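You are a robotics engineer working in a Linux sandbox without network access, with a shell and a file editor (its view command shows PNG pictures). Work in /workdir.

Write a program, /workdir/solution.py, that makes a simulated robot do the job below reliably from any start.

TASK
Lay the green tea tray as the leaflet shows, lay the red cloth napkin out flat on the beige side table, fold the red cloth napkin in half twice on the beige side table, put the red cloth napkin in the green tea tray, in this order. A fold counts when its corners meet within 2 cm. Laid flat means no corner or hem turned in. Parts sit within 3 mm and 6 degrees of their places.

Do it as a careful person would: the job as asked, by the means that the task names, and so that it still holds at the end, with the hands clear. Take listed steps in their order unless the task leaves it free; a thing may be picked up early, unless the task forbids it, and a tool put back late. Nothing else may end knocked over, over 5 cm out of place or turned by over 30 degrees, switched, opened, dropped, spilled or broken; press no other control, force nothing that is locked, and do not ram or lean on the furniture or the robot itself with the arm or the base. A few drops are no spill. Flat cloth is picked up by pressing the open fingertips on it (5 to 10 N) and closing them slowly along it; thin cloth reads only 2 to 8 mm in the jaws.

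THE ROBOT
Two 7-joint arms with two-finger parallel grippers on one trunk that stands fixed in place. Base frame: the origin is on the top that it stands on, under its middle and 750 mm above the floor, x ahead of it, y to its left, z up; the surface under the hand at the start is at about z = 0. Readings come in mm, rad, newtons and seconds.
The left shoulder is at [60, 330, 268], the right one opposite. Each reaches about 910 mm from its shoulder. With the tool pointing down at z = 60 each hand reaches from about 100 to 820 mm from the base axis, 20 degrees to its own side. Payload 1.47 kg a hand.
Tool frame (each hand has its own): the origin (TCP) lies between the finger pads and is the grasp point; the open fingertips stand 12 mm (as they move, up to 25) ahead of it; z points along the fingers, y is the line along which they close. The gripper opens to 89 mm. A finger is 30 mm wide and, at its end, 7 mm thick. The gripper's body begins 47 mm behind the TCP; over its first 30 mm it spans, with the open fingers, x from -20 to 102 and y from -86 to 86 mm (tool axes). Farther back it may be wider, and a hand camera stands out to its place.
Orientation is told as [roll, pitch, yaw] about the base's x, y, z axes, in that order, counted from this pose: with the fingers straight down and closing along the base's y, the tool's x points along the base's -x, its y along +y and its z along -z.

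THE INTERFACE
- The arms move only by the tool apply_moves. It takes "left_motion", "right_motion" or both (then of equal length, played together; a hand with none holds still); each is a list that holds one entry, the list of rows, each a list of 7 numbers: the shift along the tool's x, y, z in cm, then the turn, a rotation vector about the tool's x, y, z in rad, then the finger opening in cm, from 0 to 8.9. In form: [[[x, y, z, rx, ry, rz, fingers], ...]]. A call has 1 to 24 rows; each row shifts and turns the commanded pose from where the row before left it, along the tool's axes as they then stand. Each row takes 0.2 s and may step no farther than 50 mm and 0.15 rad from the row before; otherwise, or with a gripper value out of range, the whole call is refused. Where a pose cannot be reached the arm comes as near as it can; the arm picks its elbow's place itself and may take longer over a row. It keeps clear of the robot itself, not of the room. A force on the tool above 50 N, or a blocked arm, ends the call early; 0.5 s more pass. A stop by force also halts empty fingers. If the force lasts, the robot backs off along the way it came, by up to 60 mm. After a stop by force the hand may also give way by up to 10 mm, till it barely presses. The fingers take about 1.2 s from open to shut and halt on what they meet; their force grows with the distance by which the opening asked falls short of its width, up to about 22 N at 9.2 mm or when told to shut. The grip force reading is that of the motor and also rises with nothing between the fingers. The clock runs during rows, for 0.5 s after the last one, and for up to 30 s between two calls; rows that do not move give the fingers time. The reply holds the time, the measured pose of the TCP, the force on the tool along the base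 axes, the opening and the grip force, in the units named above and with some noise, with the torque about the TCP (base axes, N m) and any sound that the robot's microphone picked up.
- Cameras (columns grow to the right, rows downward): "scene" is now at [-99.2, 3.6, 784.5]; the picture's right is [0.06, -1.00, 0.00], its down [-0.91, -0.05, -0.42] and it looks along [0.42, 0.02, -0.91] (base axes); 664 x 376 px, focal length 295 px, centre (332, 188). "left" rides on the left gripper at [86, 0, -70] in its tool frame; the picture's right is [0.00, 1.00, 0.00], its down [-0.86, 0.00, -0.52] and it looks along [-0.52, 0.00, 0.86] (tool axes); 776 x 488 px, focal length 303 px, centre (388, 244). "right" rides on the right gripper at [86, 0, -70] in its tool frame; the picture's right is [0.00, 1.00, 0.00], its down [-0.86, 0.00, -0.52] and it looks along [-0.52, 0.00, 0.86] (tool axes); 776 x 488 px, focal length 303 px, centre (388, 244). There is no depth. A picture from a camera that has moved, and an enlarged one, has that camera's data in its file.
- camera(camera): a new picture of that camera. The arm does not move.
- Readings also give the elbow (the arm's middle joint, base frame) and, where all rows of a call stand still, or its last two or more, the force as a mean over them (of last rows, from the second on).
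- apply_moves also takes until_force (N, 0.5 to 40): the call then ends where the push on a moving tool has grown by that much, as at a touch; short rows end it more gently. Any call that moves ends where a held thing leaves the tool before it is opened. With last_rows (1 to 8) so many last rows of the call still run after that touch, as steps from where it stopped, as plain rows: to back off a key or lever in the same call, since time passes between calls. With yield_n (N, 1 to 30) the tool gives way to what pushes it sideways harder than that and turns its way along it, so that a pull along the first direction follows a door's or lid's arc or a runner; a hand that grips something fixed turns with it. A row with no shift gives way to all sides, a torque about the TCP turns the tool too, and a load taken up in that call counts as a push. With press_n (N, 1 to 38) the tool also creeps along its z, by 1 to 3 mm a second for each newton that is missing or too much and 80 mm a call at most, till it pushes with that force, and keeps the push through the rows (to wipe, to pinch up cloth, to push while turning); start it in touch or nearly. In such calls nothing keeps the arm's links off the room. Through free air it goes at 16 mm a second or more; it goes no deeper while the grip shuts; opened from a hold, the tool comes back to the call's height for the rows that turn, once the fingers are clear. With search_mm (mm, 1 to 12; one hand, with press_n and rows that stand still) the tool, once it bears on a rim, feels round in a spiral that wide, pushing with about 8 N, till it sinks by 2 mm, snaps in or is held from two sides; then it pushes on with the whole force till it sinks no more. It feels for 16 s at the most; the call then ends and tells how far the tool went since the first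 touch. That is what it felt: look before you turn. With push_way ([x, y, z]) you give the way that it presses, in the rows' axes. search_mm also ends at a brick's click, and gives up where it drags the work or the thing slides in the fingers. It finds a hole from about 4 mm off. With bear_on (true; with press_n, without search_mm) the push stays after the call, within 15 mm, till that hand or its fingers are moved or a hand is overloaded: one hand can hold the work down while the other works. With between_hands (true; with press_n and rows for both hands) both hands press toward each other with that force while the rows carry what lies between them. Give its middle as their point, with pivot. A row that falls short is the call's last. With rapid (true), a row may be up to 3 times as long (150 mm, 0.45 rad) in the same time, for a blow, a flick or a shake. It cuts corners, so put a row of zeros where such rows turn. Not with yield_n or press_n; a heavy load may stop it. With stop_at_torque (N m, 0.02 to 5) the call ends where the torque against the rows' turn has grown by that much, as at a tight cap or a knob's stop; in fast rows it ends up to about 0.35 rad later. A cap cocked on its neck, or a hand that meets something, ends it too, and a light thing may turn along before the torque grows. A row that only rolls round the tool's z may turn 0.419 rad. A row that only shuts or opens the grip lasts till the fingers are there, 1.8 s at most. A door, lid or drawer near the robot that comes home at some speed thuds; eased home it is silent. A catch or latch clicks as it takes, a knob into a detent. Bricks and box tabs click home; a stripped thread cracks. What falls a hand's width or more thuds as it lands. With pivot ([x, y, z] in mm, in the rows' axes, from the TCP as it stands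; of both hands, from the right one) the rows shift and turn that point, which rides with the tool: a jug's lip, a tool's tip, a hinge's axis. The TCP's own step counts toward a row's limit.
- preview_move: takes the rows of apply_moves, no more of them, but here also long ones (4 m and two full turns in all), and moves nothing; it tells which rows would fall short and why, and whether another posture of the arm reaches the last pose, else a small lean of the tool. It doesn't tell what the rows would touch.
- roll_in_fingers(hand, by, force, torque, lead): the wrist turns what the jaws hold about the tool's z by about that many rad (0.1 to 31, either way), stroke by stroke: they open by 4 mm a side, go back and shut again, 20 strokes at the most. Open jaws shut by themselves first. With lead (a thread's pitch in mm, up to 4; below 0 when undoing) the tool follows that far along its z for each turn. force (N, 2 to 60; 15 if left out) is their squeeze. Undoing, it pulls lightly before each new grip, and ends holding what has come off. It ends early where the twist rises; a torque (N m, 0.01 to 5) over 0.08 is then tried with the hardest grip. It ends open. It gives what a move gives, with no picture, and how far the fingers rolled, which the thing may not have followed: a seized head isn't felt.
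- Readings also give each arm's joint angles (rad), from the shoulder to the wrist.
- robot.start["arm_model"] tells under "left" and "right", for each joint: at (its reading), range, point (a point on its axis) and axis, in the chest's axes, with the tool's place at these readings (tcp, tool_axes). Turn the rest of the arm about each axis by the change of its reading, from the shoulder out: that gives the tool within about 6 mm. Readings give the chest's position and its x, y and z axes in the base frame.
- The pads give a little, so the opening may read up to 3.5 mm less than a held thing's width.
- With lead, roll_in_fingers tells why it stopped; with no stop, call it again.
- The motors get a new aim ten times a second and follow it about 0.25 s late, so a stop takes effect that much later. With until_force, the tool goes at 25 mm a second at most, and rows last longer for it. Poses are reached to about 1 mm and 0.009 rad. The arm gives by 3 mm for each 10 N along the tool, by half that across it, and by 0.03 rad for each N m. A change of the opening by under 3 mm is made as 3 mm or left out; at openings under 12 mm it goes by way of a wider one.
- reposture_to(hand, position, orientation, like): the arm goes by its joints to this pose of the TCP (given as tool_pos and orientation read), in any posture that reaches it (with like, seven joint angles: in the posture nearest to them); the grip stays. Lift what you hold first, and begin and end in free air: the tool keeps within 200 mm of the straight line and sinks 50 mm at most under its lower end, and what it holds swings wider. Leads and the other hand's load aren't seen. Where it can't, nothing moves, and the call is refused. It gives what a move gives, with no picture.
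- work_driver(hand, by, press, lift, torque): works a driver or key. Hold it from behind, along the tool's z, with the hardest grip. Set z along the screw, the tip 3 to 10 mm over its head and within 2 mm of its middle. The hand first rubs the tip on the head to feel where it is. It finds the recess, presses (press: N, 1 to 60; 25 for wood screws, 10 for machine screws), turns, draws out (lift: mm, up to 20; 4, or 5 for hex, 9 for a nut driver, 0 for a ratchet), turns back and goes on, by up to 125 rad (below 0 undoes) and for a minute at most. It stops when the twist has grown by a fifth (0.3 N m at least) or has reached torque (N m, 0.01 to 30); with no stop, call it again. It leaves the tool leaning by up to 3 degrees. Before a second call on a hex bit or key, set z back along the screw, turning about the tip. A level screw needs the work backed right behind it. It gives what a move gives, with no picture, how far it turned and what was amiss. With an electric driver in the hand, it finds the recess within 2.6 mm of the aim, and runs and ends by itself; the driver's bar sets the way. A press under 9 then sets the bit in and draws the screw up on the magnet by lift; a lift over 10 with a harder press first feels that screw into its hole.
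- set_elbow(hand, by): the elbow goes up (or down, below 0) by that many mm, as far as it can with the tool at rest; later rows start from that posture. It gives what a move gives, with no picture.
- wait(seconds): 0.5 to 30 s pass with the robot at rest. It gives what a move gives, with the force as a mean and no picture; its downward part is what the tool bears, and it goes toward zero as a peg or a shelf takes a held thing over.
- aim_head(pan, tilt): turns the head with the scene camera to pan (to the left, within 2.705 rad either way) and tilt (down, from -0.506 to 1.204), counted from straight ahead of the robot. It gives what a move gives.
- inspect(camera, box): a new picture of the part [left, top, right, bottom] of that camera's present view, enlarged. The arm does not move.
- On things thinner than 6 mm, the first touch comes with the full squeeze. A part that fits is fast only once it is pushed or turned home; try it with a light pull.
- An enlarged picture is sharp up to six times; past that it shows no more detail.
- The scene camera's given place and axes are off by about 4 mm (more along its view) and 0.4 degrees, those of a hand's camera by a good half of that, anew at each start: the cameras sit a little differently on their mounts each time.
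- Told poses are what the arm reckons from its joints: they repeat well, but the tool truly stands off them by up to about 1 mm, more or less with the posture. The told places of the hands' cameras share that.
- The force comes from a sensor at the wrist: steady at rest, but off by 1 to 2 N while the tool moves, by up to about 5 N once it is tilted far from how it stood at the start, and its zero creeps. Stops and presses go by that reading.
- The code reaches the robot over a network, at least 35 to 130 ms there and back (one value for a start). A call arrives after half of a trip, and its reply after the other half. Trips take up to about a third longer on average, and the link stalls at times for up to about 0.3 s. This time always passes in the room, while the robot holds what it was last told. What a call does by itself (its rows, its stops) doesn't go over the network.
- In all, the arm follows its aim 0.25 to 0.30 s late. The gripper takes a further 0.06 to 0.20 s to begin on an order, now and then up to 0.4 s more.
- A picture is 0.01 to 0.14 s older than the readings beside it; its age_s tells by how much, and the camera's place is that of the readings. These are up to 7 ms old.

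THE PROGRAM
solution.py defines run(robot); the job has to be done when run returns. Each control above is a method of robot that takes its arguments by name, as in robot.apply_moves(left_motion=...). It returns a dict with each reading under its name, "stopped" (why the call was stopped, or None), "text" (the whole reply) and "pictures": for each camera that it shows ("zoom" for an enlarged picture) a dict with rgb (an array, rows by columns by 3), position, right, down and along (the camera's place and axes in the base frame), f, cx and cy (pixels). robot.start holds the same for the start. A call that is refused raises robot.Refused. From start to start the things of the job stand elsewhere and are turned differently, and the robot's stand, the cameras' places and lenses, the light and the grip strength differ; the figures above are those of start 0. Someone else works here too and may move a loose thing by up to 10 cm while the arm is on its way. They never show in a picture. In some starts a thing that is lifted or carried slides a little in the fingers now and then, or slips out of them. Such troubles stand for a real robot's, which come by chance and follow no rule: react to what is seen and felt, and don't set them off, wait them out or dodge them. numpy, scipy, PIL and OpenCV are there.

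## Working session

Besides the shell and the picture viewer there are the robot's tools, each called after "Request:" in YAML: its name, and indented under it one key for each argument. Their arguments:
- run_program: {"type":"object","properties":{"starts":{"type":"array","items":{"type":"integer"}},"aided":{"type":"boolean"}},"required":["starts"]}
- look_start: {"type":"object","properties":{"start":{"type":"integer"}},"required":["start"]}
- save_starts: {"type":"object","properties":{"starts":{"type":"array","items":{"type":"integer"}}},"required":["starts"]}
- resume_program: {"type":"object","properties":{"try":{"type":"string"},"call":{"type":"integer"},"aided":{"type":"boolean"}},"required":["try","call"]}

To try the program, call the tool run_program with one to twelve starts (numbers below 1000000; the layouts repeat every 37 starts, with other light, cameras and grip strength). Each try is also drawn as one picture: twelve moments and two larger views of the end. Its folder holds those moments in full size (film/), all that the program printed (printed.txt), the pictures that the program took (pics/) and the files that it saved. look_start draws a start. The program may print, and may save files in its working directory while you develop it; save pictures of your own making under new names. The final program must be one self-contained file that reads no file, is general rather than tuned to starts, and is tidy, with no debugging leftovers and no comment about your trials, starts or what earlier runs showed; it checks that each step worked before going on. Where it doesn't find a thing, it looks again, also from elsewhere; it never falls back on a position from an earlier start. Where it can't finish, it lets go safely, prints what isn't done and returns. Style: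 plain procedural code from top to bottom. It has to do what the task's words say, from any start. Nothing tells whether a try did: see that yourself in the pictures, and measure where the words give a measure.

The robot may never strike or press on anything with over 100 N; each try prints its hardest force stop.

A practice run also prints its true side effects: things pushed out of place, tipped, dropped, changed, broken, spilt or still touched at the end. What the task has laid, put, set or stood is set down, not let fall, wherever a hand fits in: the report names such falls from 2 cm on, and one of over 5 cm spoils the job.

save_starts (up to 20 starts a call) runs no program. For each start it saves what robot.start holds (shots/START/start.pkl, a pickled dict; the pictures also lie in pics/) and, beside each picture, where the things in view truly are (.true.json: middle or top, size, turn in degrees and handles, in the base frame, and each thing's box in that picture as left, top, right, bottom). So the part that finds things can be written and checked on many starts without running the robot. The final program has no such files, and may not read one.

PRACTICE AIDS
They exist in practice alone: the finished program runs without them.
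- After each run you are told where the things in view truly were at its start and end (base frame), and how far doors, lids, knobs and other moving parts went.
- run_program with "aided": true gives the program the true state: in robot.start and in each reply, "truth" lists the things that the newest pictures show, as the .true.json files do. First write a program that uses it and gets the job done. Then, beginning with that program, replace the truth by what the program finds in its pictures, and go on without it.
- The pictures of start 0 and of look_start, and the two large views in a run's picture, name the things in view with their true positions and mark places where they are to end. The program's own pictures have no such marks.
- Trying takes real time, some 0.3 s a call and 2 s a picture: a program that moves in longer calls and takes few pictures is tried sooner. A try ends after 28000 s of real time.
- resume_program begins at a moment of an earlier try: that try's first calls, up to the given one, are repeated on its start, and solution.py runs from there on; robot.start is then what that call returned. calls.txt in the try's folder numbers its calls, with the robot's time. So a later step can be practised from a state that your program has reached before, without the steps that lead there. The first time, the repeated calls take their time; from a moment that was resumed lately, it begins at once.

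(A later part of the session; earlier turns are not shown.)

```bash
cd /workdir && cat src/see.py; cat mock.py; cat t27.py
```

```text
# ---------------------------------------------------------------- pictures

def tones(pic):
    """Brightness, redness and yellowness as logarithms, so that shade changes only the first."""
    if "tones" not in pic:
        r, g, b = np.moveaxis(np.log(cv2.GaussianBlur(pic["rgb"].astype(np.float32), (0, 0), 0.7) + 6.0), -1, 0)
        pic["tones"] = np.dstack([(r + g + b) / 3, r - g, g - b])
    return pic["tones"]


def sample(pic, points, image=None):
    """The picture's values at points in space, and whether each of them is in view."""
    image = tones(pic) if image is None else image
    uv = project(pic, points).astype(np.float32) - 0.5
    seen = (uv[..., 0] > 0) & (uv[..., 1] > 0) & (uv[..., 0] < image.shape[1] - 1) & (uv[..., 1] < image.shape[0] - 1)
    flat = uv if uv.ndim == 3 else uv.reshape(1, -1, 2)
    values = cv2.remap(image, flat[..., 0], flat[..., 1], cv2.INTER_LINEAR, borderMode=cv2.BORDER_REPLICATE)
    return values.reshape(uv.shape[:-1] + image.shape[2:]), seen


def mesh(lo, hi, cell, z):
    x, y = np.meshgrid(np.arange(lo[0], hi[0], cell), np.arange(lo[1], hi[1], cell), indexing="ij")
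    return np.dstack([x, y, np.full_like(x, z)])


def hoops(centre, radii, count=48, axes=np.eye(3)):
    """Points on circles round a centre, as an array of radii by angles by 3."""
    a = np.arange(count) * 2 * np.pi / count
    out = np.outer(np.cos(a), axes[:, 0]) + np.outer(np.sin(a), axes[:, 1])
    return np.asarray(centre, float) + np.asarray(radii, float)[:, None, None] * out


def roundness(pic, grid, cell, radius):
    """For each cell of a level grid, how well the picture's edges form a circle round it."""
    values, seen = sample(pic, grid)
    values = cv2.GaussianBlur(values * np.float32([1, 2.5, 1.5]), (0, 0), 0.7)
    slope = (cv2.Sobel(values, -1, 0, 1) + 1j * cv2.Sobel(values, -1, 1, 0)) / (8 * cell)
    field = (slope ** 2).sum(-1) / ((abs(slope) ** 2).sum(-1) + 0.02 ** 2) * seen
    n = int(radius / cell) + 3
    offset = (np.arange(-n, n + 1)[:, None] + 1j * np.arange(-n, n + 1)) * cell
    weight = np.exp(-0.5 * ((abs(offset) - radius) / cell) ** 2)
    kernel = weight / weight.sum() * np.exp(2j * np.angle(offset))
    return sum(cv2.filter2D(part(field).astype(np.float32), -1, part(kernel), borderType=cv2.BORDER_CONSTANT) for part in (np.real, np.imag))


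def peaks(score, floor, reach):
    top = (score == ndimage.maximum_filter(score, reach)) & (score > floor)
    return sorted(map(tuple, np.argwhere(top)), key=lambda i: -score[i])


def wood_tone(pic):
    """Redness and yellowness of the table in this camera; all other colours are judged against it."""
    values, seen = sample(pic, mesh((100, -250), (650, 480), 8.0, 0.0))
    known = now["wood"].get(pic["camera"])
    centre, spread = (np.array([0.08, 0.28]), np.array([0.17, 0.18])) if known is None else (known, np.array([0.05, 0.07]))
    for _ in range(4):
        near = seen & (abs(values[..., 1:] - centre) < spread).all(-1) & (values[..., 0] > 4.2) & (values[..., 0] < 5.45)
        if near.sum() < 400:
            break
        centre, spread = np.median(values[near][:, 1:], 0), np.array([0.06, 0.08])
        now["wood"][pic["camera"]] = centre
    return centre


def tints(pic):
    """Brightness, and redness and yellowness beyond those of the table."""
    if "tints" not in pic:
        pic["tints"] = (tones(pic) - [0.0, *wood_tone(pic)]).astype(np.float32)
    return pic["tints"]


def rim_profiles(pic, centre, axes, rims):
    """Along short spokes across a thing's rims: the points, and how clear an edge lies at each (0 to 1)."""
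    if "soft" not in pic:
        pic["soft"] = cv2.GaussianBlur(pic["rgb"].astype(np.float32), (0, 0), 0.7)
    points = np.hstack([hoops(centre + axes[:, 2] * height, radius + SPOKE, 72, axes) for radius, height in rims])
    values, seen = sample(pic, points, pic["soft"])
    slope = ndimage.gaussian_filter1d(np.linalg.norm(np.gradient(values, SPOKE, axis=0), axis=-1), 1.5, axis=0)
    crest = (slope == ndimage.maximum_filter1d(slope, 7, axis=0)) & seen.all(0)
    crest[[0, -1]] = False
    return points, crest * slope ** 2 / (slope ** 2 + 10.0 ** 2 + 0.1 * slope.max(0) ** 2)


def rim_edges(pic, centre, axes, rims, window):
    """Pixels of the edges close to a thing's rims, each with its rim's radius and height."""
    points, clear = rim_profiles(pic, centre, axes, rims)
    merit = clear * np.exp(-0.5 * (SPOKE / window) ** 2)[:, None]
    best, spoke = merit.argmax(0), np.arange(merit.shape[1])
    return np.hstack([project(pic, points[best, spoke]), np.repeat(rims, 72, axis=0)])[merit[best, spoke] > 0.1]


def rim_misfit(pic, edges, centre, axes):
    d = rays(pic, edges[:, :2]) @ axes
    origin = (pic["position"] - centre) @ axes
    hit = origin[:2] + d[:, :2] * ((edges[:, 3] - origin[2]) / d[:, 2])[:, None]
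    return np.linalg.norm(hit, axis=1) - edges[:, 2]


def fit_rims(pic, rims, centre, axes=np.eye(3)):
    """The foot of a round thing that is within 4 mm of centre, and the share of its rims that was seen."""
    _, clear = rim_profiles(pic, centre, axes, rims)
    clear = ndimage.gaussian_filter1d(clear, 3.0, axis=0)
    shifts = mesh((-4, -4), (4.1, 4.1), 0.25, 0.0).reshape(-1, 3)
    along = shifts @ np.tile(hoops(np.zeros(3), [1.0], 72)[0], (len(rims), 1)).T
    index = np.rint(np.interp(along, SPOKE, np.arange(len(SPOKE)))).astype(int)
    centre = centre + axes @ shifts[clear[index, np.arange(clear.shape[1])].sum(1).argmax()]
    edges = rim_edges(pic, centre, axes, rims, 0.6)
    if len(edges) < 15:
        return centre, 0.0
    fit = least_squares(lambda q: rim_misfit(pic, edges, centre + axes[:, :2] @ q, axes), np.zeros(2), loss="cauchy", f_scale=0.3)
    return centre + axes[:, :2] @ fit.x, (abs(fit.fun) < 0.45).sum() / clear.shape[1]


def looks_like(pic, kind, foot):
    """Whether the colours on a round shape are those of this kind of part."""
    top = foot + [0, 0, PARTS[kind]["rims"][0][1]]
    (_, red, yellow), (_, rim_red, rim_yellow) = (np.median(sample(pic, hoops(top, radii), tints(pic))[0].reshape(-1, 3), 0) for radii in ([5, 9, 13], [25, 26]))
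    if kind == "holder":
        return 0.11 < red < 0.35 and -0.03 < yellow < 0.3 and 0.1 < rim_red < 0.3
    if kind == "lid":
        return yellow > 0.38 and red < 0.3
    if kind == "pot":
        wall_yellow = np.percentile(sample(pic, hoops(top, [23]), tints(pic))[0][..., 2], 75)
        return red < 0.0 and yellow < 0.0 and (rim_yellow > 0.03 or wall_yellow > 0.25)
    return red < -0.02 and yellow < -0.04 and -0.22 < rim_red < -0.02 and rim_yellow < -0.05


def find_parts(pic, kinds, lo, hi, z=0.0):
    """The upright parts whose feet are at height z within an area, best first."""
    found = []
    for kind in kinds:
        rims = PARTS[kind]["rims"]
        grid = mesh(np.asarray(lo) - 36, np.asarray(hi) + 36, 1.5, z + rims[0][1])
        score = np.mean([roundness(pic, grid, 1.5, r) for r, _ in rims], 0)
        found += [(score[c], kind, grid[c]) for c in peaks(score, 0.5, 21)[:12] if looks_like(pic, kind, at(grid[c], z))]
    parts, sights = [], []
    for score, kind, top in sorted(found, key=lambda f: -f[0]):
        if all(np.linalg.norm(on_plane(pic, pixel, top[2]) - top) > 25 for pixel in sights):
            sights.append(project(pic, top))
            parts.append({"kind": kind, "foot": fit_rims(pic, PARTS[kind]["rims"], at(top, z))[0], "score": score})
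    return parts


def find_near(pic, kind, foot, span):
    """The foot of an upright part that is known to stand within a span of a point, or None."""
    rims = PARTS[kind]["rims"]
    grid = mesh(foot[:2] - span - 36, foot[:2] + span + 36, 1.5, foot[2] + rims[0][1])
    score = np.mean([roundness(pic, grid, 1.5, r) for r, _ in rims], 0)
    best = peaks(score * (np.linalg.norm(grid[..., :2] - foot[:2], axis=-1) < span), 0.6, 21)
    return fit_rims(pic, rims, at(grid[best[0]], foot[2]))[0] if best else None


def disc(radius):
    n = int(radius)
    return (np.hypot(*np.mgrid[-n:n + 1, -n:n + 1]) <= radius + 0.3).astype(np.uint8)


def blobs(mask):
    """The connected patches of a mask, largest first."""
    labels, count = ndimage.label(mask)
    sizes = np.bincount(labels.ravel(), minlength=count + 1)[1:]
    return [labels == i + 1 for i in np.argsort(-sizes)[:6]]


def is_wood(values):
    return (abs(values[..., 1]) < 0.06) & (values[..., 2] > -0.085) & (values[..., 2] < 0.2)


def table_and_tray(pic):
    """From a wide view: the table's least and greatest x and y, and about where the tray is (None if unseen)."""
    grid = mesh((-200, -900), (1000, 950), 5.0, 0.0)
    values, seen = sample(pic, grid, tints(pic))
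    red, yellow = values[..., 1], values[..., 2]
    top = blobs(cv2.morphologyEx((seen & is_wood(values)).astype(np.uint8), cv2.MORPH_OPEN, disc(3)))
    if not top:
        return None, None
    lo, hi = np.percentile(grid[top[0]][:, :2], [0.2, 99.8], axis=0)
    green = seen & (red < -0.2) & (yellow > -0.55) & (yellow < 0.0) & (grid[..., 0] < hi[0] - 40) & (grid[..., 1] < hi[1] - 40)
    trays = [b for b in blobs(cv2.morphologyEx(green.astype(np.uint8), cv2.MORPH_OPEN, disc(10))) if 800 < b.sum() < 5000]
    return (lo, hi), (np.percentile(grid[trays[0]][:, :2], [1, 99], axis=0).mean(0) if trays else None)


def leaflet_corner(pic):
    """The left end of the foot of the leaflet, which stands behind the tray."""
    far, left = now["table"][1]
    grid = mesh((far - 165, left - 830), (far - 135, left - 560), 5.0, 15.0)
    covered = ~is_wood(sample(pic, grid, tints(pic))[0])
    return np.array([far - 165, max(grid[0, covered.mean(0) > 0.5, 1], default=left - 630) + 10])


def ring_feet(row):
    """The three rings' middles, right to left, for a row given as x, y and the way that the tray's far end points."""
    return [at(row[:2] + k * RING_PITCH * heading(row[2] + np.pi / 2), TRAY_FLOOR) for k in (-1, 0, 1)]


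def find_rings(pic, near):
    """The row of three gold rings within 250 mm of a point, or None."""
    grid = mesh(near - 250, near + 250, 1.5, TRAY_FLOOR)
    score = roundness(pic, grid, 1.5, 35.6)
    spots = [fit_rims(pic, RING, grid[c])[0][:2] for c in peaks(score, 0.42, 21)[:10]]
    for middle in spots:
        for left in spots:
            if abs(np.linalg.norm(left - middle) - RING_PITCH) < 6 and left[1] > middle[1]:
                if any(np.linalg.norm(2 * middle - left - right) < 8 for right in spots):
                    return np.array([*middle, np.arctan2(*(left - middle)[::-1]) - np.pi / 2])
    return None


def remounted(pic, mount):
    """The picture with its camera shifted and turned, in its own axes, by a small correction."""
    axes = np.column_stack([pic["right"], pic["down"], pic["along"]])
    right, down, along = (axes @ rot(mount[3:])).T
    return {**pic, "position": pic["position"] + axes @ mount[:3], "right": right, "down": down, "along": along}


def calibrate(views, rows):
    """The camera's correction and the row of rings that make several views of the rings agree, and the misfit."""
    def misfit(q, edges):
        feet = ring_feet(q[6:])
        errors = [rim_misfit(remounted(pic, q[:6]), e, feet[k], np.eye(3)) for pic, k, e in edges]
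        return np.concatenate(errors + [q[:6] / [5, 5, 5, 0.008, 0.008, 0.008]])

    q = np.r_[np.zeros(6), np.mean(rows, 0)]
    for _ in range(3):
        edges = []
        for pic, row in zip(views, rows):
            seen = remounted(pic, q[:6])
            edges += [(pic, k, rim_edges(seen, fit_rims(seen, RING, foot)[0], np.eye(3), RING, 0.6)) for k, foot in enumerate(ring_feet(row))]
        q = least_squares(misfit, q, args=(edges,), loss="soft_l1", f_scale=0.3, x_scale=[1, 1, 1, 0.005, 0.005, 0.005, 1, 1, 0.01]).x
        rows = [q[6:]] * len(views)
    return q[:6], q[6:], np.median(abs(misfit(q, edges)))

import sys, pickle, glob, os, numpy as np
os.makedirs('/tmp/mock', exist_ok=True)
src = open('/workdir/solution.py').read()
G = {}
exec(compile(src, 'solution.py', 'exec'), G)
globals().update({k: v for k, v in G.items() if not k.startswith('__')})
import re
if 'ARM' not in G: exec(re.search(r'^ARM = .*$', open('/workdir/src/dev.py').read(), re.M).group(0))
class Mock:
    class Refused(Exception): pass
    def __init__(s, layers=1.9):
        s.q = {h: np.array(ARM[h]['at']) for h in HANDS}; s.w = {h: 89.0 for h in HANDS}; s.t = 0; s.layers = layers; s.log = []
        now.update(arm=ARM, chest=np.array([0, 0, 268.]))
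        s.pose = {h: skeleton(h, s.q[h])[2:] for h in HANDS}
        s.start = s.reply()
    def reply(s, stopped=None):
        r = {'clock': s.t, 'stopped': stopped, 'text': ''}
        for h in HANDS:
            p, A = s.pose[h]
            r.update({h + '_tool_pos': list(p), h + '_orientation': list(Rotation.from_matrix(A @ DOWN).as_euler('xyz')), h + '_gripper_width': max(s.w[h], s.layers), h + '_grip_force': 22.0,
                      h + '_wrist_force': [0, 0, 0], h + '_joint angles': list(s.q[h]), h + '_elbow': list(skeleton(h, s.q[h])[0][3])})
        return r
    def apply_moves(s, left_motion=None, right_motion=None, until_force=None, press_n=None, push_way=None):
        ms = {h: m[0] for h, m in (('left', left_motion), ('right', right_motion)) if m}
        for k in range(len(next(iter(ms.values())))):
            for h, rows in ms.items():
                row = np.array(rows[k]); p, A = s.pose[h]
                assert np.linalg.norm(row[:3]) <= 5.001 and np.linalg.norm(row[3:6]) <= 0.1501 and 0 <= row[6] <= 8.9001, row
                p, A = p + A @ row[:3] * 10, A @ rot(row[3:6]); p[2] = max(p[2], 25.0 * -A[2, 2])
                for _ in range(3): s.q[h] = follow(h, s.q[h], p, A)
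                s.pose[h] = p, A; s.w[h] = row[6] * 10
            s.t += 0.2; s.log.append({h: (s.q[h].copy(), s.pose[h][0].copy(), s.w[h]) for h in HANDS})
            if until_force == 2.5 and k == 1: break
        s.t += 0.5
        return s.reply()
    def reposture_to(s, hand, position, orientation, like=None):
        s.q[hand] = np.array(like); s.pose[hand] = np.array(position), Rotation.from_euler('xyz', orientation).as_matrix() @ DOWN; s.t += 1.3
        return s.reply()
def setup(tray, layers=1.9):
    m = Mock(layers)
    now.update(robot=m, reply=m.start, grip={h: OPEN for h in HANDS}, parts=[], cloth=[], folds=[])
    now['table'] = np.array([tray[0] - 415.0, tray[1] - 260]), np.array([tray[0] + 362.0, tray[1] + 915])
    now['row'] = np.array([tray[0] + 107.5, tray[1], 0.0])
    now['laid'] = []; now['leaflet'] = np.array([tray[0] + 197., tray[1] + (185 if tray[1] > -300 else 280)])
    now['laid'] = [{'kind': k, 'ring': r, 'foot': seat(k, r), 'off': np.zeros(2)} for k, r in SETTING]
    for h, p in (('right', [330, -470, 320.]), ('left', [400, 200, 400.])):
        go(h, p=at(position(h), 300.)); travel(h, np.array(p), azimuth(h, p) + np.pi)
    m.log.clear(); m.t = 0
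    return m
for n in ('keep', 'film', 'leaves', 'saw', 'note'): G[n] = lambda *a, **k: None
G['picture'] = lambda c: None
def use(shape):
    def hover(hand, xy, yaw, gap):
        rise(hand, 110.0); travel(hand, at(xy, 120.0), yaw, then=[{'p': at(xy, 27.0)}], grip=gap); return shape
    G['hover'] = hover
def load_shape(f):
    sh = pickle.load(open(f, 'rb'))['shape']; return {**sh, 'patch': sh['patch'].astype('f'), 'stripes': sh['stripes'].astype('f')}
exec(re.search(r'def balls.*?(?=def lean_to)', open('/workdir/kin2.py').read(), re.S).group(0))
def audit(m):
    gap = wall = lim = 1e9
    for s in m.log[::2]:
        a, b = balls('left', s['left'][0], s['left'][2]), balls('right', s['right'][0], s['right'][2])
        D = np.linalg.norm(a[:, None, :3] - b[None, :, :3], axis=-1) - a[:, None, 3] - b[None, :, 3]
        if D.min() < gap:
            i, j = np.unravel_index(D.argmin(), D.shape); gap = D.min(); where = f" L{s['left'][1].round()} R{s['right'][1].round()} {a[i].round()} {b[j].round()}"
        pts, piv, _, _ = skeleton('left', s['left'][0]); wall = min(wall, now['table'][1][1] - (pts[3][1] + 78 * piv[3][1] + 48))
        for h in HANDS:
            r = np.array(ARM[h]['range']); lim = min(lim, (s[h][0] - r[:, 0]).min(), (r[:, 1] - s[h][0]).min())
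    return f'arms {gap:.0f} wall {wall:.0f} joint {lim:.2f} t {m.t:.0f}' + (where if gap < 20 else '')
os.chdir('/tmp/mock')
exec(open('/workdir/mock.py').read())
G['shot']=lambda n,*a,**k: print(n, position('right').round(),'R',joints('right').round(2),audit(m), m.log.clear() or '')
for way in (0,np.pi/2):
    sh=load_shape(glob.glob('/workdir/runs/072_start1/086*_view.pkl')[-1]); m=setup((372,-434)); use(sh)
    carry_in(sh,way)
```

```bash
cd /workdir && for d in runs/07[1-5]_*; do echo "== $d"; grep -v "elbow\|TEXT" $d/log.txt | cut -c1-230 | tail -22; done
```

```text
== runs/071_start1
815   == view open 0.5 top 17.0 [[334, -156, 1], [340, 157, 9], [344, 165, 1], [341, -152, 1]] sides [313, 12, 317, 8] diag [321, 309]
815   saw 0.48 [319.5 151.5] 0.99 0 [([482, 169], 85, 1.0), ([482, -152], 93, 1.0), ([332, -152], 96, 1.0), ([334, 158], 118, 0.9)]
828 touch [476.6 113.5  26.5] [ 0.  -0.7  0.5]
832 A 2.0 22.2
832   == gripA open 0.5 top 18.0 [[334, -156, 1], [340, 157, 9], [344, 165, 1], [341, -152, 1]] sides [313, 12, 317, 8] diag [321, 309]
834   == liftA open 0.46 top 77.0 [[339, -148, 1], [343, 165, 6], [345, 172, 1], [347, -144, 1]] sides [313, 8, 316, 8] diag [320, 309]
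839   == before open 0.46 top 77.0 [[339, -148, 1], [343, 165, 6], [345, 172, 1], [347, -144, 1]] sides [313, 8, 316, 8] diag [320, 309]
839 B [426.7 209.5  38.2] [-1.3  0.1  0.1] [-0.11  0.22  0.1   2.5   1.14  0.83 -0.99]
841   == under open 0.45 top 71.0 [[339, -148, 1], [360, 161, 5], [355, 170, 1], [347, -144, 1]] sides [309, 11, 314, 8] diag [318, 305]
847 B 1.6 28.0
847   == gripB open 0.45 top 72.0 [[339, -148, 1], [361, 156, 10], [356, 168, 2], [347, -144, 1]] sides [304, 15, 312, 8] diag [316, 300]
855   == free open 0.47 top 34.0 [[339, -148, 1], [360, 155, 11], [355, 167, 2], [347, -144, 1]] sides [303, 15, 311, 8] diag [315, 299]
857   == arc0 open 0.45 top 72.0 [[339, -148, 1], [374, 150, 11], [366, 167, 9], [347, -144, 1]] sides [300, 18, 311, 8] diag [316, 295]
859   == arc1 open 0.37 top 121.0 [[339, -148, 1], [381, 116, 69], [369, 127, 74], [347, -144, 1]] sides [275, 17, 281, 8] diag [286, 270]
861   == arc2 open 0.3 top 145.0 [[339, -148, 1], [374, 55, 89], [366, 61, 89], [347, -144, 1]] sides [224, 10, 223, 8] diag [228, 219]
863   == arc3 open 0.27 top 99.0 [[339, -148, 1], [363, -7, 72], [360, -3, 70], [347, -144, 1]] sides [159, 5, 157, 8] diag [161, 155]
864   == arc4 open 0.26 top 65.0 [[339, -148, 1], [350, -76, 33], [367, -111, 44], [347, -144, 1]] sides [79, 40, 57, 8] diag [63, 75]
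865   == arc5 open 0.26 top 65.0 [[339, -148, 1], [349, -78, 33], [366, -113, 44], [347, -144, 1]] sides [77, 40, 56, 8] diag [61, 73]
868   == done open 0.26 top 60.0 [[340, -148, 1], [351, -90, 32], [361, -101, 58], [347, -144, 1]] sides [66, 29, 72, 8] diag [76, 62]
873   == view open 0.26 top 30.0 [[340, -148, 1], [360, -124, 3], [356, -125, 4], [347, -144, 1]] sides [31, 4, 21, 8] diag [28, 23]
873   saw 0.25 [162. 159.] 0.96 0 [([338, -145], 96, 0.3), ([490, -140], 98, 0.4), ([331, 13], 101, 1.0), ([491, 14], 106, 1.0)]
== runs/072_start1
815   == view open 0.5 top 17.0 [[334, -156, 1], [340, 157, 9], [344, 165, 1], [341, -152, 1]] sides [313, 12, 317, 8] diag [321, 309]
815   saw 0.48 [319.5 151.5] 0.99 0 [([482, 169], 85, 1.0), ([482, -152], 93, 1.0), ([332, -152], 96, 1.0), ([334, 158], 118, 0.9)]
829 A 2.0 27.8
837   == under open 0.46 top 78.0 [[338, -150, 1], [341, 163, 6], [346, 171, 1], [346, -146, 1]] sides [313, 10, 317, 8] diag [321, 309]
839   == slid open 0.46 top 45.0 [[338, -150, 1], [337, 150, 22], [346, 163, 22], [346, -146, 1]] sides [300, 15, 309, 8] diag [313, 296]
844 B 2.4 27.8
850   == free open 0.48 top 31.0 [[339, -150, 1], [335, 147, 21], [346, 162, 27], [346, -146, 1]] sides [297, 19, 309, 8] diag [313, 293]
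853   == arc1 open 0.38 top 114.0 [[339, -150, 1], [335, 72, 103], [353, 94, 112], [346, -146, 1]] sides [244, 29, 264, 8] diag [268, 240]
855   == arc2 open 0.3 top 142.0 [[339, -150, 1], [337, -8, 122], [346, 10, 142], [346, -146, 1]] sides [186, 28, 210, 8] diag [213, 183]
857   == arc3 open 0.28 top 102.0 [[339, -150, 1], [341, -73, 79], [344, -71, 99], [346, -146, 1]] sides [109, 20, 123, 8] diag [125, 106]
859   == arc5 open 0.26 top 35.0 [[339, -152, 1], [342, -138, 3], [343, -138, 35], [347, -148, 1]] sides [14, 32, 35, 8] diag [36, 11]
868   == view open 0.26 top 15.0 [[340, -152, 1], [332, -139, 1], [337, -142, 5], [347, -148, 1]] sides [15, 7, 12, 8] diag [11, 17]
868   saw 0.25 [162. 159.] 0.96 0 [([491, -142], 100, 0.4), ([487, 8], 102, 1.0), ([330, 4], 111, 1.0), ([338, -148], 116, 0.8)]
== runs/073_start14
610   == view open 0.51 top 17.0 [[338, -140, 1], [334, -143, 1], [333, 171, 1], [341, 173, 1]] sides [5, 314, 8, 313] diag [311, 316]
610   saw 0.48 [321.08 153.83] 0.97 0 [([480, -142], 90, 1.0), ([485, 181], 92, 1.0), ([332, -138], 97, 1.0), ([331, 175], 101, 1.0)]
626 A 2.0 27.8
635   == under open 0.47 top 74.0 [[342, -132, 1], [338, -134, 1], [340, 180, 1], [347, 181, 1]] sides [4, 314, 7, 313] diag [312, 315]
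638   == slid open 0.47 top 42.0 [[342, -132, 1], [338, -134, 1], [334, 170, 25], [336, 169, 19]] sides [4, 304, 6, 301] diag [303, 303]
643 B 2.0 27.3
650   == free open 0.49 top 33.0 [[342, -132, 1], [338, -134, 1], [334, 164, 31], [337, 165, 26]] sides [4, 299, 5, 298] diag [297, 300]
654   == arc1 open 0.39 top 112.0 [[342, -132, 1], [338, -134, 1], [333, 84, 111], [336, 90, 110]] sides [4, 244, 6, 247] diag [242, 249]
655   == arc2 open 0.31 top 137.0 [[342, -132, 1], [338, -134, 1], [331, 18, 135], [334, 22, 137]] sides [4, 202, 5, 205] diag [201, 206]
657   == arc3 open 0.28 top 102.0 [[342, -132, 1], [338, -135, 1], [331, -47, 98], [334, -43, 102]] sides [5, 131, 6, 134] diag [129, 136]
659   == arc5 open 0.26 top 33.0 [[342, -135, 1], [338, -138, 1], [329, -120, 29], [332, -117, 33]] sides [5, 34, 5, 38] diag [34, 38]
667   == view open 0.27 top 25.0 [[342, -135, 1], [338, -138, 2], [332, -129, 3], [332, -127, 5]] sides [5, 10, 2, 13] diag [11, 12]
667   saw 0.24 [159. 156.] 0.98 0 [([486, -132], 86, 0.9), ([328, 19], 99, 1.0), ([486, 23], 104, 1.0), ([335, -131], 114, 1.0)]
== runs/074_start1
869   == view open 0.26 top 15.0 [[340, -152, 1], [332, -139, 1], [337, -142, 5], [347, -148, 1]] sides [15, 7, 12, 8] diag [11, 17]
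869   saw 0.25 [160.6  158.11] 0.97 0 [([488, 10], 101, 1.0), ([491, -140], 103, 0.5), ([330, 5], 108, 1.0), ([338, -148], 116, 0.8)]
886 touch [ 0.05 -0.66  5.6 ] [-0.2 -0.8  0.6]
895 held 3.6 3.4 2.14
895   == held open 0.25 top 22.0 [[338, -153, 1], [330, -139, 1], [336, -142, 5], [345, -148, 1]] sides [16, 7, 11, 8] diag [11, 17]
903   == turned open 0.25 top 29.0 [[272, -49, 1], [284, -39, 1], [283, -45, 3], [277, -56, 1]] sides [15, 6, 12, 8] diag [11, 18]
908   == rim open 0.24 top 57.0 [[246, -216, 1], [260, -208, 1], [257, -214, 2], [251, -222, 1]] sides [16, 6, 10, 7] diag [11, 16]
912   == in open 0.24 top 30.0 [[246, -366, 5], [255, -364, 6], [254, -366, 7], [252, -365, 5]] sides [9, 2, 3, 6] diag [8, 3]
918   == view open 0.26 top 19.0 [[246, -366, 5], [255, -364, 6], [254, -366, 7], [252, -365, 5]] sides [9, 2, 3, 6] diag [8, 3]
918   saw 0.25 [159.33 157.68] 0.97 0 [([405, -517], 104, 1.0), ([405, -361], 104, 1.0), ([248, -366], 105, 1.0), ([257, -521], 108, 0.8)]
== runs/075_start14
668   == view open 0.27 top 25.0 [[342, -135, 1], [338, -138, 2], [332, -129, 3], [332, -127, 5]] sides [5, 10, 2, 13] diag [11, 12]
668   saw 0.24 [159.  157.5] 0.97 0 [([488, -128], 93, 1.0), ([328, 20], 99, 1.0), ([486, 25], 104, 1.0), ([337, -133], 110, 1.0)]
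686 touch [-0.7  -0.95  5.5 ] [ 0.3 -0.3  1. ]
691 held 0.8 27.8 3.44
691   == held open 0.25 top 25.0 [[342, -136, 1], [338, -139, 2], [332, -130, 3], [334, -127, 5]] sides [5, 10, 4, 12] diag [11, 13]
693 STOP apply_moves stopped in row 1 (right hand): the held thing left the tool; the commanded pose is now the measured one
693   == turned open 0.26 top 25.0 [[342, -136, 1], [338, -139, 2], [332, -131, 3], [333, -127, 5]] sides [5, 10, 4, 13] diag [11, 13]
701   == rim open 0.26 top 25.0 [[342, -136, 1], [338, -139, 2], [332, -131, 3], [333, -127, 5]] sides [5, 10, 4, 13] diag [11, 13]
705   == in open 0.26 top 25.0 [[342, -136, 1], [338, -139, 2], [332, -131, 3], [333, -127, 5]] sides [5, 10, 4, 13] diag [11, 13]
711   == view open 0.26 top 25.0 [[342, -136, 1], [338, -139, 2], [332, -131, 3], [333, -127, 5]] sides [5, 10, 4, 13] diag [11, 13]
711   saw 0.24 [158.5  156.52] 0.96 0 [([487, -133], 104, 0.6), ([329, 14], 104, 1.0), ([481, 16], 106, 1.0), ([335, -140], 112, 0.7)]
```

```bash
cd /workdir && for d in runs/070_*; do echo "== $d"; grep -A12 "FOLD1" $d/log.txt | grep "lane\|saw\|pinch\|view" | cut -c1-200 | head -8; done
```

```text
== runs/070_start0
594 lane [520.   186.48] 0.0 (260.0, 178) free 3.26 lies 39.31
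615 pinch {'left': (2.2, 20.3, 38.0), 'right': (2.2, 20.6, 38.0)}
643   == view open 0.49 top 15.0 [[392, 32, 1], [387, 33, 1], [386, 345, 2], [408, 328, 1]] sides [5, 312, 27, 296] diag [313, 295]
643   saw 0.48 [321. 153.] 0.97 1 [([540, 348], 92, 1.0), ([536, 26], 95, 1.0), ([388, 342], 102, 1.0), ([391, 34], 103, 1.0)]
643 lane [300.   -93.52] -1.27 (260.0, 178) free -10.68 lies -13.27
669 pinch {'right': (9.7, 21.9, 66.0)}
696 pinch {'right': (11.9, 22.1, 66.0)}
734 pinch {'right': (2.9, 20.2, 66.0)}
== runs/070_start1
760 lane [470.     5.59] 0.0 (260.0, 178) free 6.33 lies 33.9
786 pinch {'left': (2.0, 28.3, 38.0), 'right': (2.0, 26.7, 38.0)}
814   == view open 0.5 top 17.0 [[334, -156, 1], [340, 157, 9], [344, 165, 1], [341, -152, 1]] sides [313, 12, 317, 8] diag [321, 309]
814   saw 0.48 [319.52 152.45] 0.98 1 [([482, 169], 85, 1.0), ([483, -152], 90, 1.0), ([332, -152], 96, 1.0), ([343, 166], 120, 0.7)]
814 lane [ 340.   -204.41] -1.27 (260.0, 178) free 1.64 lies 26.73
843 pinch {'right': (2.8, 27.7, 66.0)}
843   == pinched along [ 119 -119 -140  117] across [-39 -29 -19 -30] z [1 5 1 1] tips z [297, 7] w [88.8, 2.8]
== runs/070_start10
== runs/070_start14
554 lane [470.   16.1] 0.0 (260.0, 178) free 3.39 lies 28.22
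581 pinch {'left': (2.0, 27.4, 38.0), 'right': (2.0, 28.6, 38.0)}
610   == view open 0.51 top 17.0 [[338, -140, 1], [334, -143, 1], [333, 171, 1], [341, 173, 1]] sides [5, 314, 8, 313] diag [311, 316]
610   saw 0.49 [322.53 154.96] 0.96 1 [([481, -141], 90, 1.0), ([486, 180], 91, 1.0), ([331, -137], 99, 1.0), ([331, 174], 101, 1.0)]
610 lane [ 340.  -203.9] -1.27 (260.0, 178) free 1.59 lies 26.73
637 pinch {'right': (2.8, 27.6, 66.0)}
637   == pinched along [ 118  118 -117 -139] across [-28 -32 -43 -21] z [1 1 1 1] tips z [296, 8] w [88.5, 2.8]
== runs/070_start23
== runs/070_start3
== runs/070_start30
== runs/070_start36
== runs/070_start4
917 lane [520.   186.31] 0.0 (260.0, 178) free 2.25 lies 45.47
944 pinch {'left': (2.0, 24.8, 38.0), 'right': (2.0, 24.9, 38.0)}
== runs/070_start6
723 lane [520.   184.99] 0.0 (260.0, 178) free 5.24 lies 57.79
760 pinch {'left': (1.6, 27.8, 38.0), 'right': (2.0, 27.9, 38.0)}
787   == view open 0.49 top 16.0 [[389, 31, 3], [387, 29, 4], [384, 342, 4], [392, 345, 1]] sides [3, 313, 9, 314] diag [311, 316]
787   saw 0.47 [313.79 152.71] 0.97 1 [([530, 33], 96, 1.0), ([386, 31], 100, 1.0), ([385, 344], 106, 1.0), ([528, 343], 108, 1.0)]
787 lane [300.   -95.01] -1.27 (260.0, 178) free -10.33 lies -13.27
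809 pinch {'right': (2.8, 28.2, 66.0)}
809   == pinched along [ 120  121 -118 -132] across [-26 -29 -37 -25] z [4 5 3 1] tips z [295, 5] w [88.8, 2.8]
840 pinch {'left': (2.8, 28.3, 58.0)}
== runs/070_start7
== runs/070_start9
```

```bash
cd /workdir && cat t29.py t28.py t23.py t25.py; for d in runs/070_*; do echo "== $d"; grep "TRAY DONE\|END\|SPREAD\|HANG\|FOLD\|CARRY\|GIVE" $d/log.txt | awk '{printf "%s:%s ", $1, $2}'; echo; done
```

```text
exec(open('/workdir/mock.py').read())
import cv2
rows=[]
for f in sorted(glob.glob('/workdir/runs/070_start*/*_view.pkl')+glob.glob('/workdir/runs/069_start*/*_view.pkl')):
    d=pickle.load(open(f,'rb')); t=[t for t in d['truth'] if 'napkin' in t['name']]
    if not t or t[0]['lies_open']<0.91: continue
    t=t[0]; sh=load_shape(f); c=np.array(t['own_corners'])
    mid,way,sides,full=box_of(sh)
    tips=tips_of(sh); P=[min(tips,key=lambda q:np.linalg.norm(q['p']-k[:2])) for k in c]
    dist=lambda Q:[int(np.linalg.norm(Q[i]-Q[j])) for i,j in ((0,1),(1,2),(2,3),(3,0),(0,2),(1,3))]
    hem=sum(len(h['points']) for h in hems_of(sh))*3
    rows.append((t['lies_open'],f"{f[-22:-9]} {t['lies_open']} sh {sh['share']:.3f} full {full:.3f} box {sides.round()} hem {hem} true {dist(c[:,:2])} z {c[:,2].astype(int)} seen {dist([q['p'] for q in P])} sq {[round(float(q['square']),1) for q in P]} an {[int(np.degrees(q['angle'])) for q in P]}"))
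for r in sorted(rows): print(r[1])
exec(open('/workdir/mock.py').read())
import cv2
def flaws(d):
    sh=d['shape']; sh={**sh,'patch':sh['patch'].astype('f'),'stripes':sh['stripes'].astype('f')}
    t=[t for t in d['truth'] if 'napkin' in t['name']][0]; c=np.array(t['own_corners'])
    runs=[0]*4
    for h in hems_of(sh):
        for p in h['points']:
            k=np.argmin([abs(np.cross(unit(c[(i+1)%4,:2]-c[i,:2]),p-c[i,:2])) for i in range(4)]); runs[k]+=3
    return t['lies_open'],runs,c
for s in (0,1,3,4,6,7,9,10,14,23,30,36):
    log=open(f'/workdir/runs/070_start{s}/log.txt').read().split('\n')
    views=sorted(glob.glob(f'/workdir/runs/070_start{s}/*_view.pkl')); T=[int(os.path.basename(v)[:4]) for v in views]
    for l in log:
        if 'SPREAD_BY_HEM' in l:
            t=int(l.split()[0]); i=int(np.argmin(abs(np.array(T)-t)))
            if i+1>=len(views): continue
            a,b=(flaws(pickle.load(open(views[k],'rb'))) for k in (i,i+1))
            P=np.array([[float(x) for x in m] for m in re.findall(r'array\(\[ *([-\d.]+), *([-\d.]+) *\]',l)]); c=a[2]
            k=int(np.argmin([np.linalg.norm((c[j,:2]+c[(j+1)%4,:2])/2-P.mean(0)) for j in range(4)]))
            print(s,t,'held',k,re.findall(r"'(\w+)'",l),a[0],np.roll(a[1],-k),'->',b[0],np.roll(b[1],-k),'z',np.roll(b[2][:,2],-k).astype(int))
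exec(open('/workdir/mock.py').read())
def flat(mid,way):
    grid=mesh(mid-260,mid+260,CELL,2.0); d=grid[...,:2]-mid; u,v=d@heading(way),d@heading(way+np.pi/2)
    red=((abs(u)<156)&(abs(v)<156))*1.0; st=sum((abs(w-k)<2.5)*1.0 for w in (u,v) for k in np.arange(-110,111,55))
    return shape_of(grid,red,np.clip(st,0,1)*red,np.ones(red.shape,bool))
lanes=[]
fl=G['find_lane']
def f2(*a,**k):
    r=fl(*a,**k); lanes.append(r); return r
G['find_lane']=f2
for tray in ((322,-434),(372,-434),(322,-184),(372,-184),(322,-284),(372,-334)):
    m=setup(tray); now.update(creases=[],held=[]); mid,way=work_spot(),0.1; ident=0
    for k in range(6):
        sh=flat(mid,way); use(sh); m.log.clear(); before=list(now['held'])
        park('right'); travel('left',at(mid,400.),azimuth('left',mid)+np.pi); m.log.clear()
        unfold(sh); l=lanes[-1]
        mid,way=l[0]-144*heading(l[1]),l[1]
        import copy; 
        print(tray,'lane',l[0],round(l[1],2),round(l[2][0][0]),'held',[int(round(wrap(w-way)/1.57)) for w in now['held']],audit(m),end='')
        sh=flat(mid,way); use(sh); keepf=dict(now); m.log.clear(); park('right'); travel('left',at(mid,400.),azimuth('left',mid)+np.pi); m.log.clear()
        ok=fold_once(sh); print(' | fold',ok,audit(m) if ok else ''); now['folds']=[]
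f='/workdir/runs/067_start7/0346_view.pkl'; sh=load_shape(f); m=setup((322,-434)); now.update(creases=[],held=[]); use(sh); G['note']=print; unfold(sh); print(audit(m))
exec(open('/workdir/mock.py').read())
G['shot']=lambda n,*a,**k: print(n, 'L',joints('left').round(2),'R',joints('right').round(2),audit(m), m.log.clear() or '')
sh=load_shape('/workdir/runs/070_start1/0814_view.pkl'); m=setup((372,-434)); use(sh)
import inspect
valley(sh)
== runs/070_start0
394:TRAY 405:HANG 420:HANG 470:SPREAD 527:SPREAD_BY_HEM 594:FOLD1 643:FOLD2 805:HANG 848:SPREAD 908:END 
== runs/070_start1
393:TRAY 399:HANG 414:HANG 470:SPREAD 520:SPREAD_BY_HEM 583:SPREAD_BY_HEM 633:SPREAD_BY_HEM 691:SPREAD_BY_HEM 760:FOLD1 814:FOLD2 918:HANG 982:END 
== runs/070_start10
360:TRAY 370:HANG 407:SPREAD 461:SPREAD_BY_HEM 529:SPREAD_BY_HEM 584:SPREAD_BY_HEM 646:SPREAD_BY_HEM 704:SPREAD_BY_HEM 755:SPREAD_BY_HEM 820:SPREAD_BY_HEM 880:SPREAD_BY_HEM 933:SPREAD_BY_HEM 979:END 
== runs/070_start14
377:TRAY 386:HANG 422:SPREAD 492:SPREAD_BY_HEM 554:FOLD1 610:FOLD2 698:HANG 742:SPREAD 748:SPREAD 754:SPREAD 761:SPREAD 770:SPREAD 776:SPREAD 783:SPREAD 789:SPREAD 796:SPREAD 803:SPREAD 809:SPREAD 817:SPREAD 824:SPREAD 830:SPREAD 836:SPREAD 843:SPREAD 850:SPREAD 856:SPREAD 909:SPREAD_BY_HEM 960:SPREAD_BY_HEM 1010:END 
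== runs/070_start23
483:TRAY 493:HANG 507:HANG 559:SPREAD 620:SPREAD_BY_HEM 689:SPREAD_BY_HEM 707:END 
== runs/070_start3
384:TRAY 391:HANG 436:SPREAD 503:SPREAD_BY_HEM 564:SPREAD_BY_HEM 615:SPREAD_BY_HEM 690:SPREAD_BY_HEM 742:SPREAD_BY_HEM 806:SPREAD_BY_HEM 874:SPREAD_BY_HEM 927:GIVE 939:SPREAD 994:END 
== runs/070_start30
367:TRAY 374:HANG 412:SPREAD 470:SPREAD_BY_HEM 550:SPREAD_BY_HEM 611:SPREAD_BY_HEM 664:SPREAD_BY_HEM 718:SPREAD_BY_HEM 778:SPREAD_BY_HEM 834:SPREAD_BY_HEM 895:SPREAD_BY_HEM 940:END 
== runs/070_start36
380:TRAY 389:HANG 405:HANG 443:SPREAD 527:SPREAD_BY_HEM 580:SPREAD_BY_HEM 633:SPREAD_BY_HEM 698:SPREAD_BY_HEM 772:SPREAD_BY_HEM 831:SPREAD_BY_HEM 904:SPREAD_BY_HEM 960:END 
== runs/070_start4
370:TRAY 382:HANG 421:SPREAD 474:SPREAD 530:SPREAD 604:SPREAD_BY_HEM 662:SPREAD_BY_HEM 714:SPREAD_BY_HEM 776:SPREAD_BY_HEM 846:SPREAD_BY_HEM 917:FOLD1 962:END 
== runs/070_start6
389:TRAY 396:HANG 406:HANG 470:SPREAD 526:SPREAD 590:SPREAD 651:SPREAD_BY_HEM 723:FOLD1 787:FOLD2 866:HANG 912:END 
== runs/070_start7
342:TRAY 351:HANG 367:HANG 410:SPREAD 472:SPREAD_BY_HEM 526:SPREAD 603:SPREAD 656:SPREAD_BY_HEM 706:SPREAD_BY_HEM 759:SPREAD_BY_HEM 816:SPREAD_BY_HEM 875:SPREAD_BY_HEM 924:END 
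== runs/070_start9
379:TRAY 384:HANG 422:SPREAD 478:SPREAD_BY_HEM 522:SPREAD 580:SPREAD 649:SPREAD 706:SPREAD 786:SPREAD 839:SPREAD_BY_HEM 889:SPREAD_BY_HEM 937:END 
```

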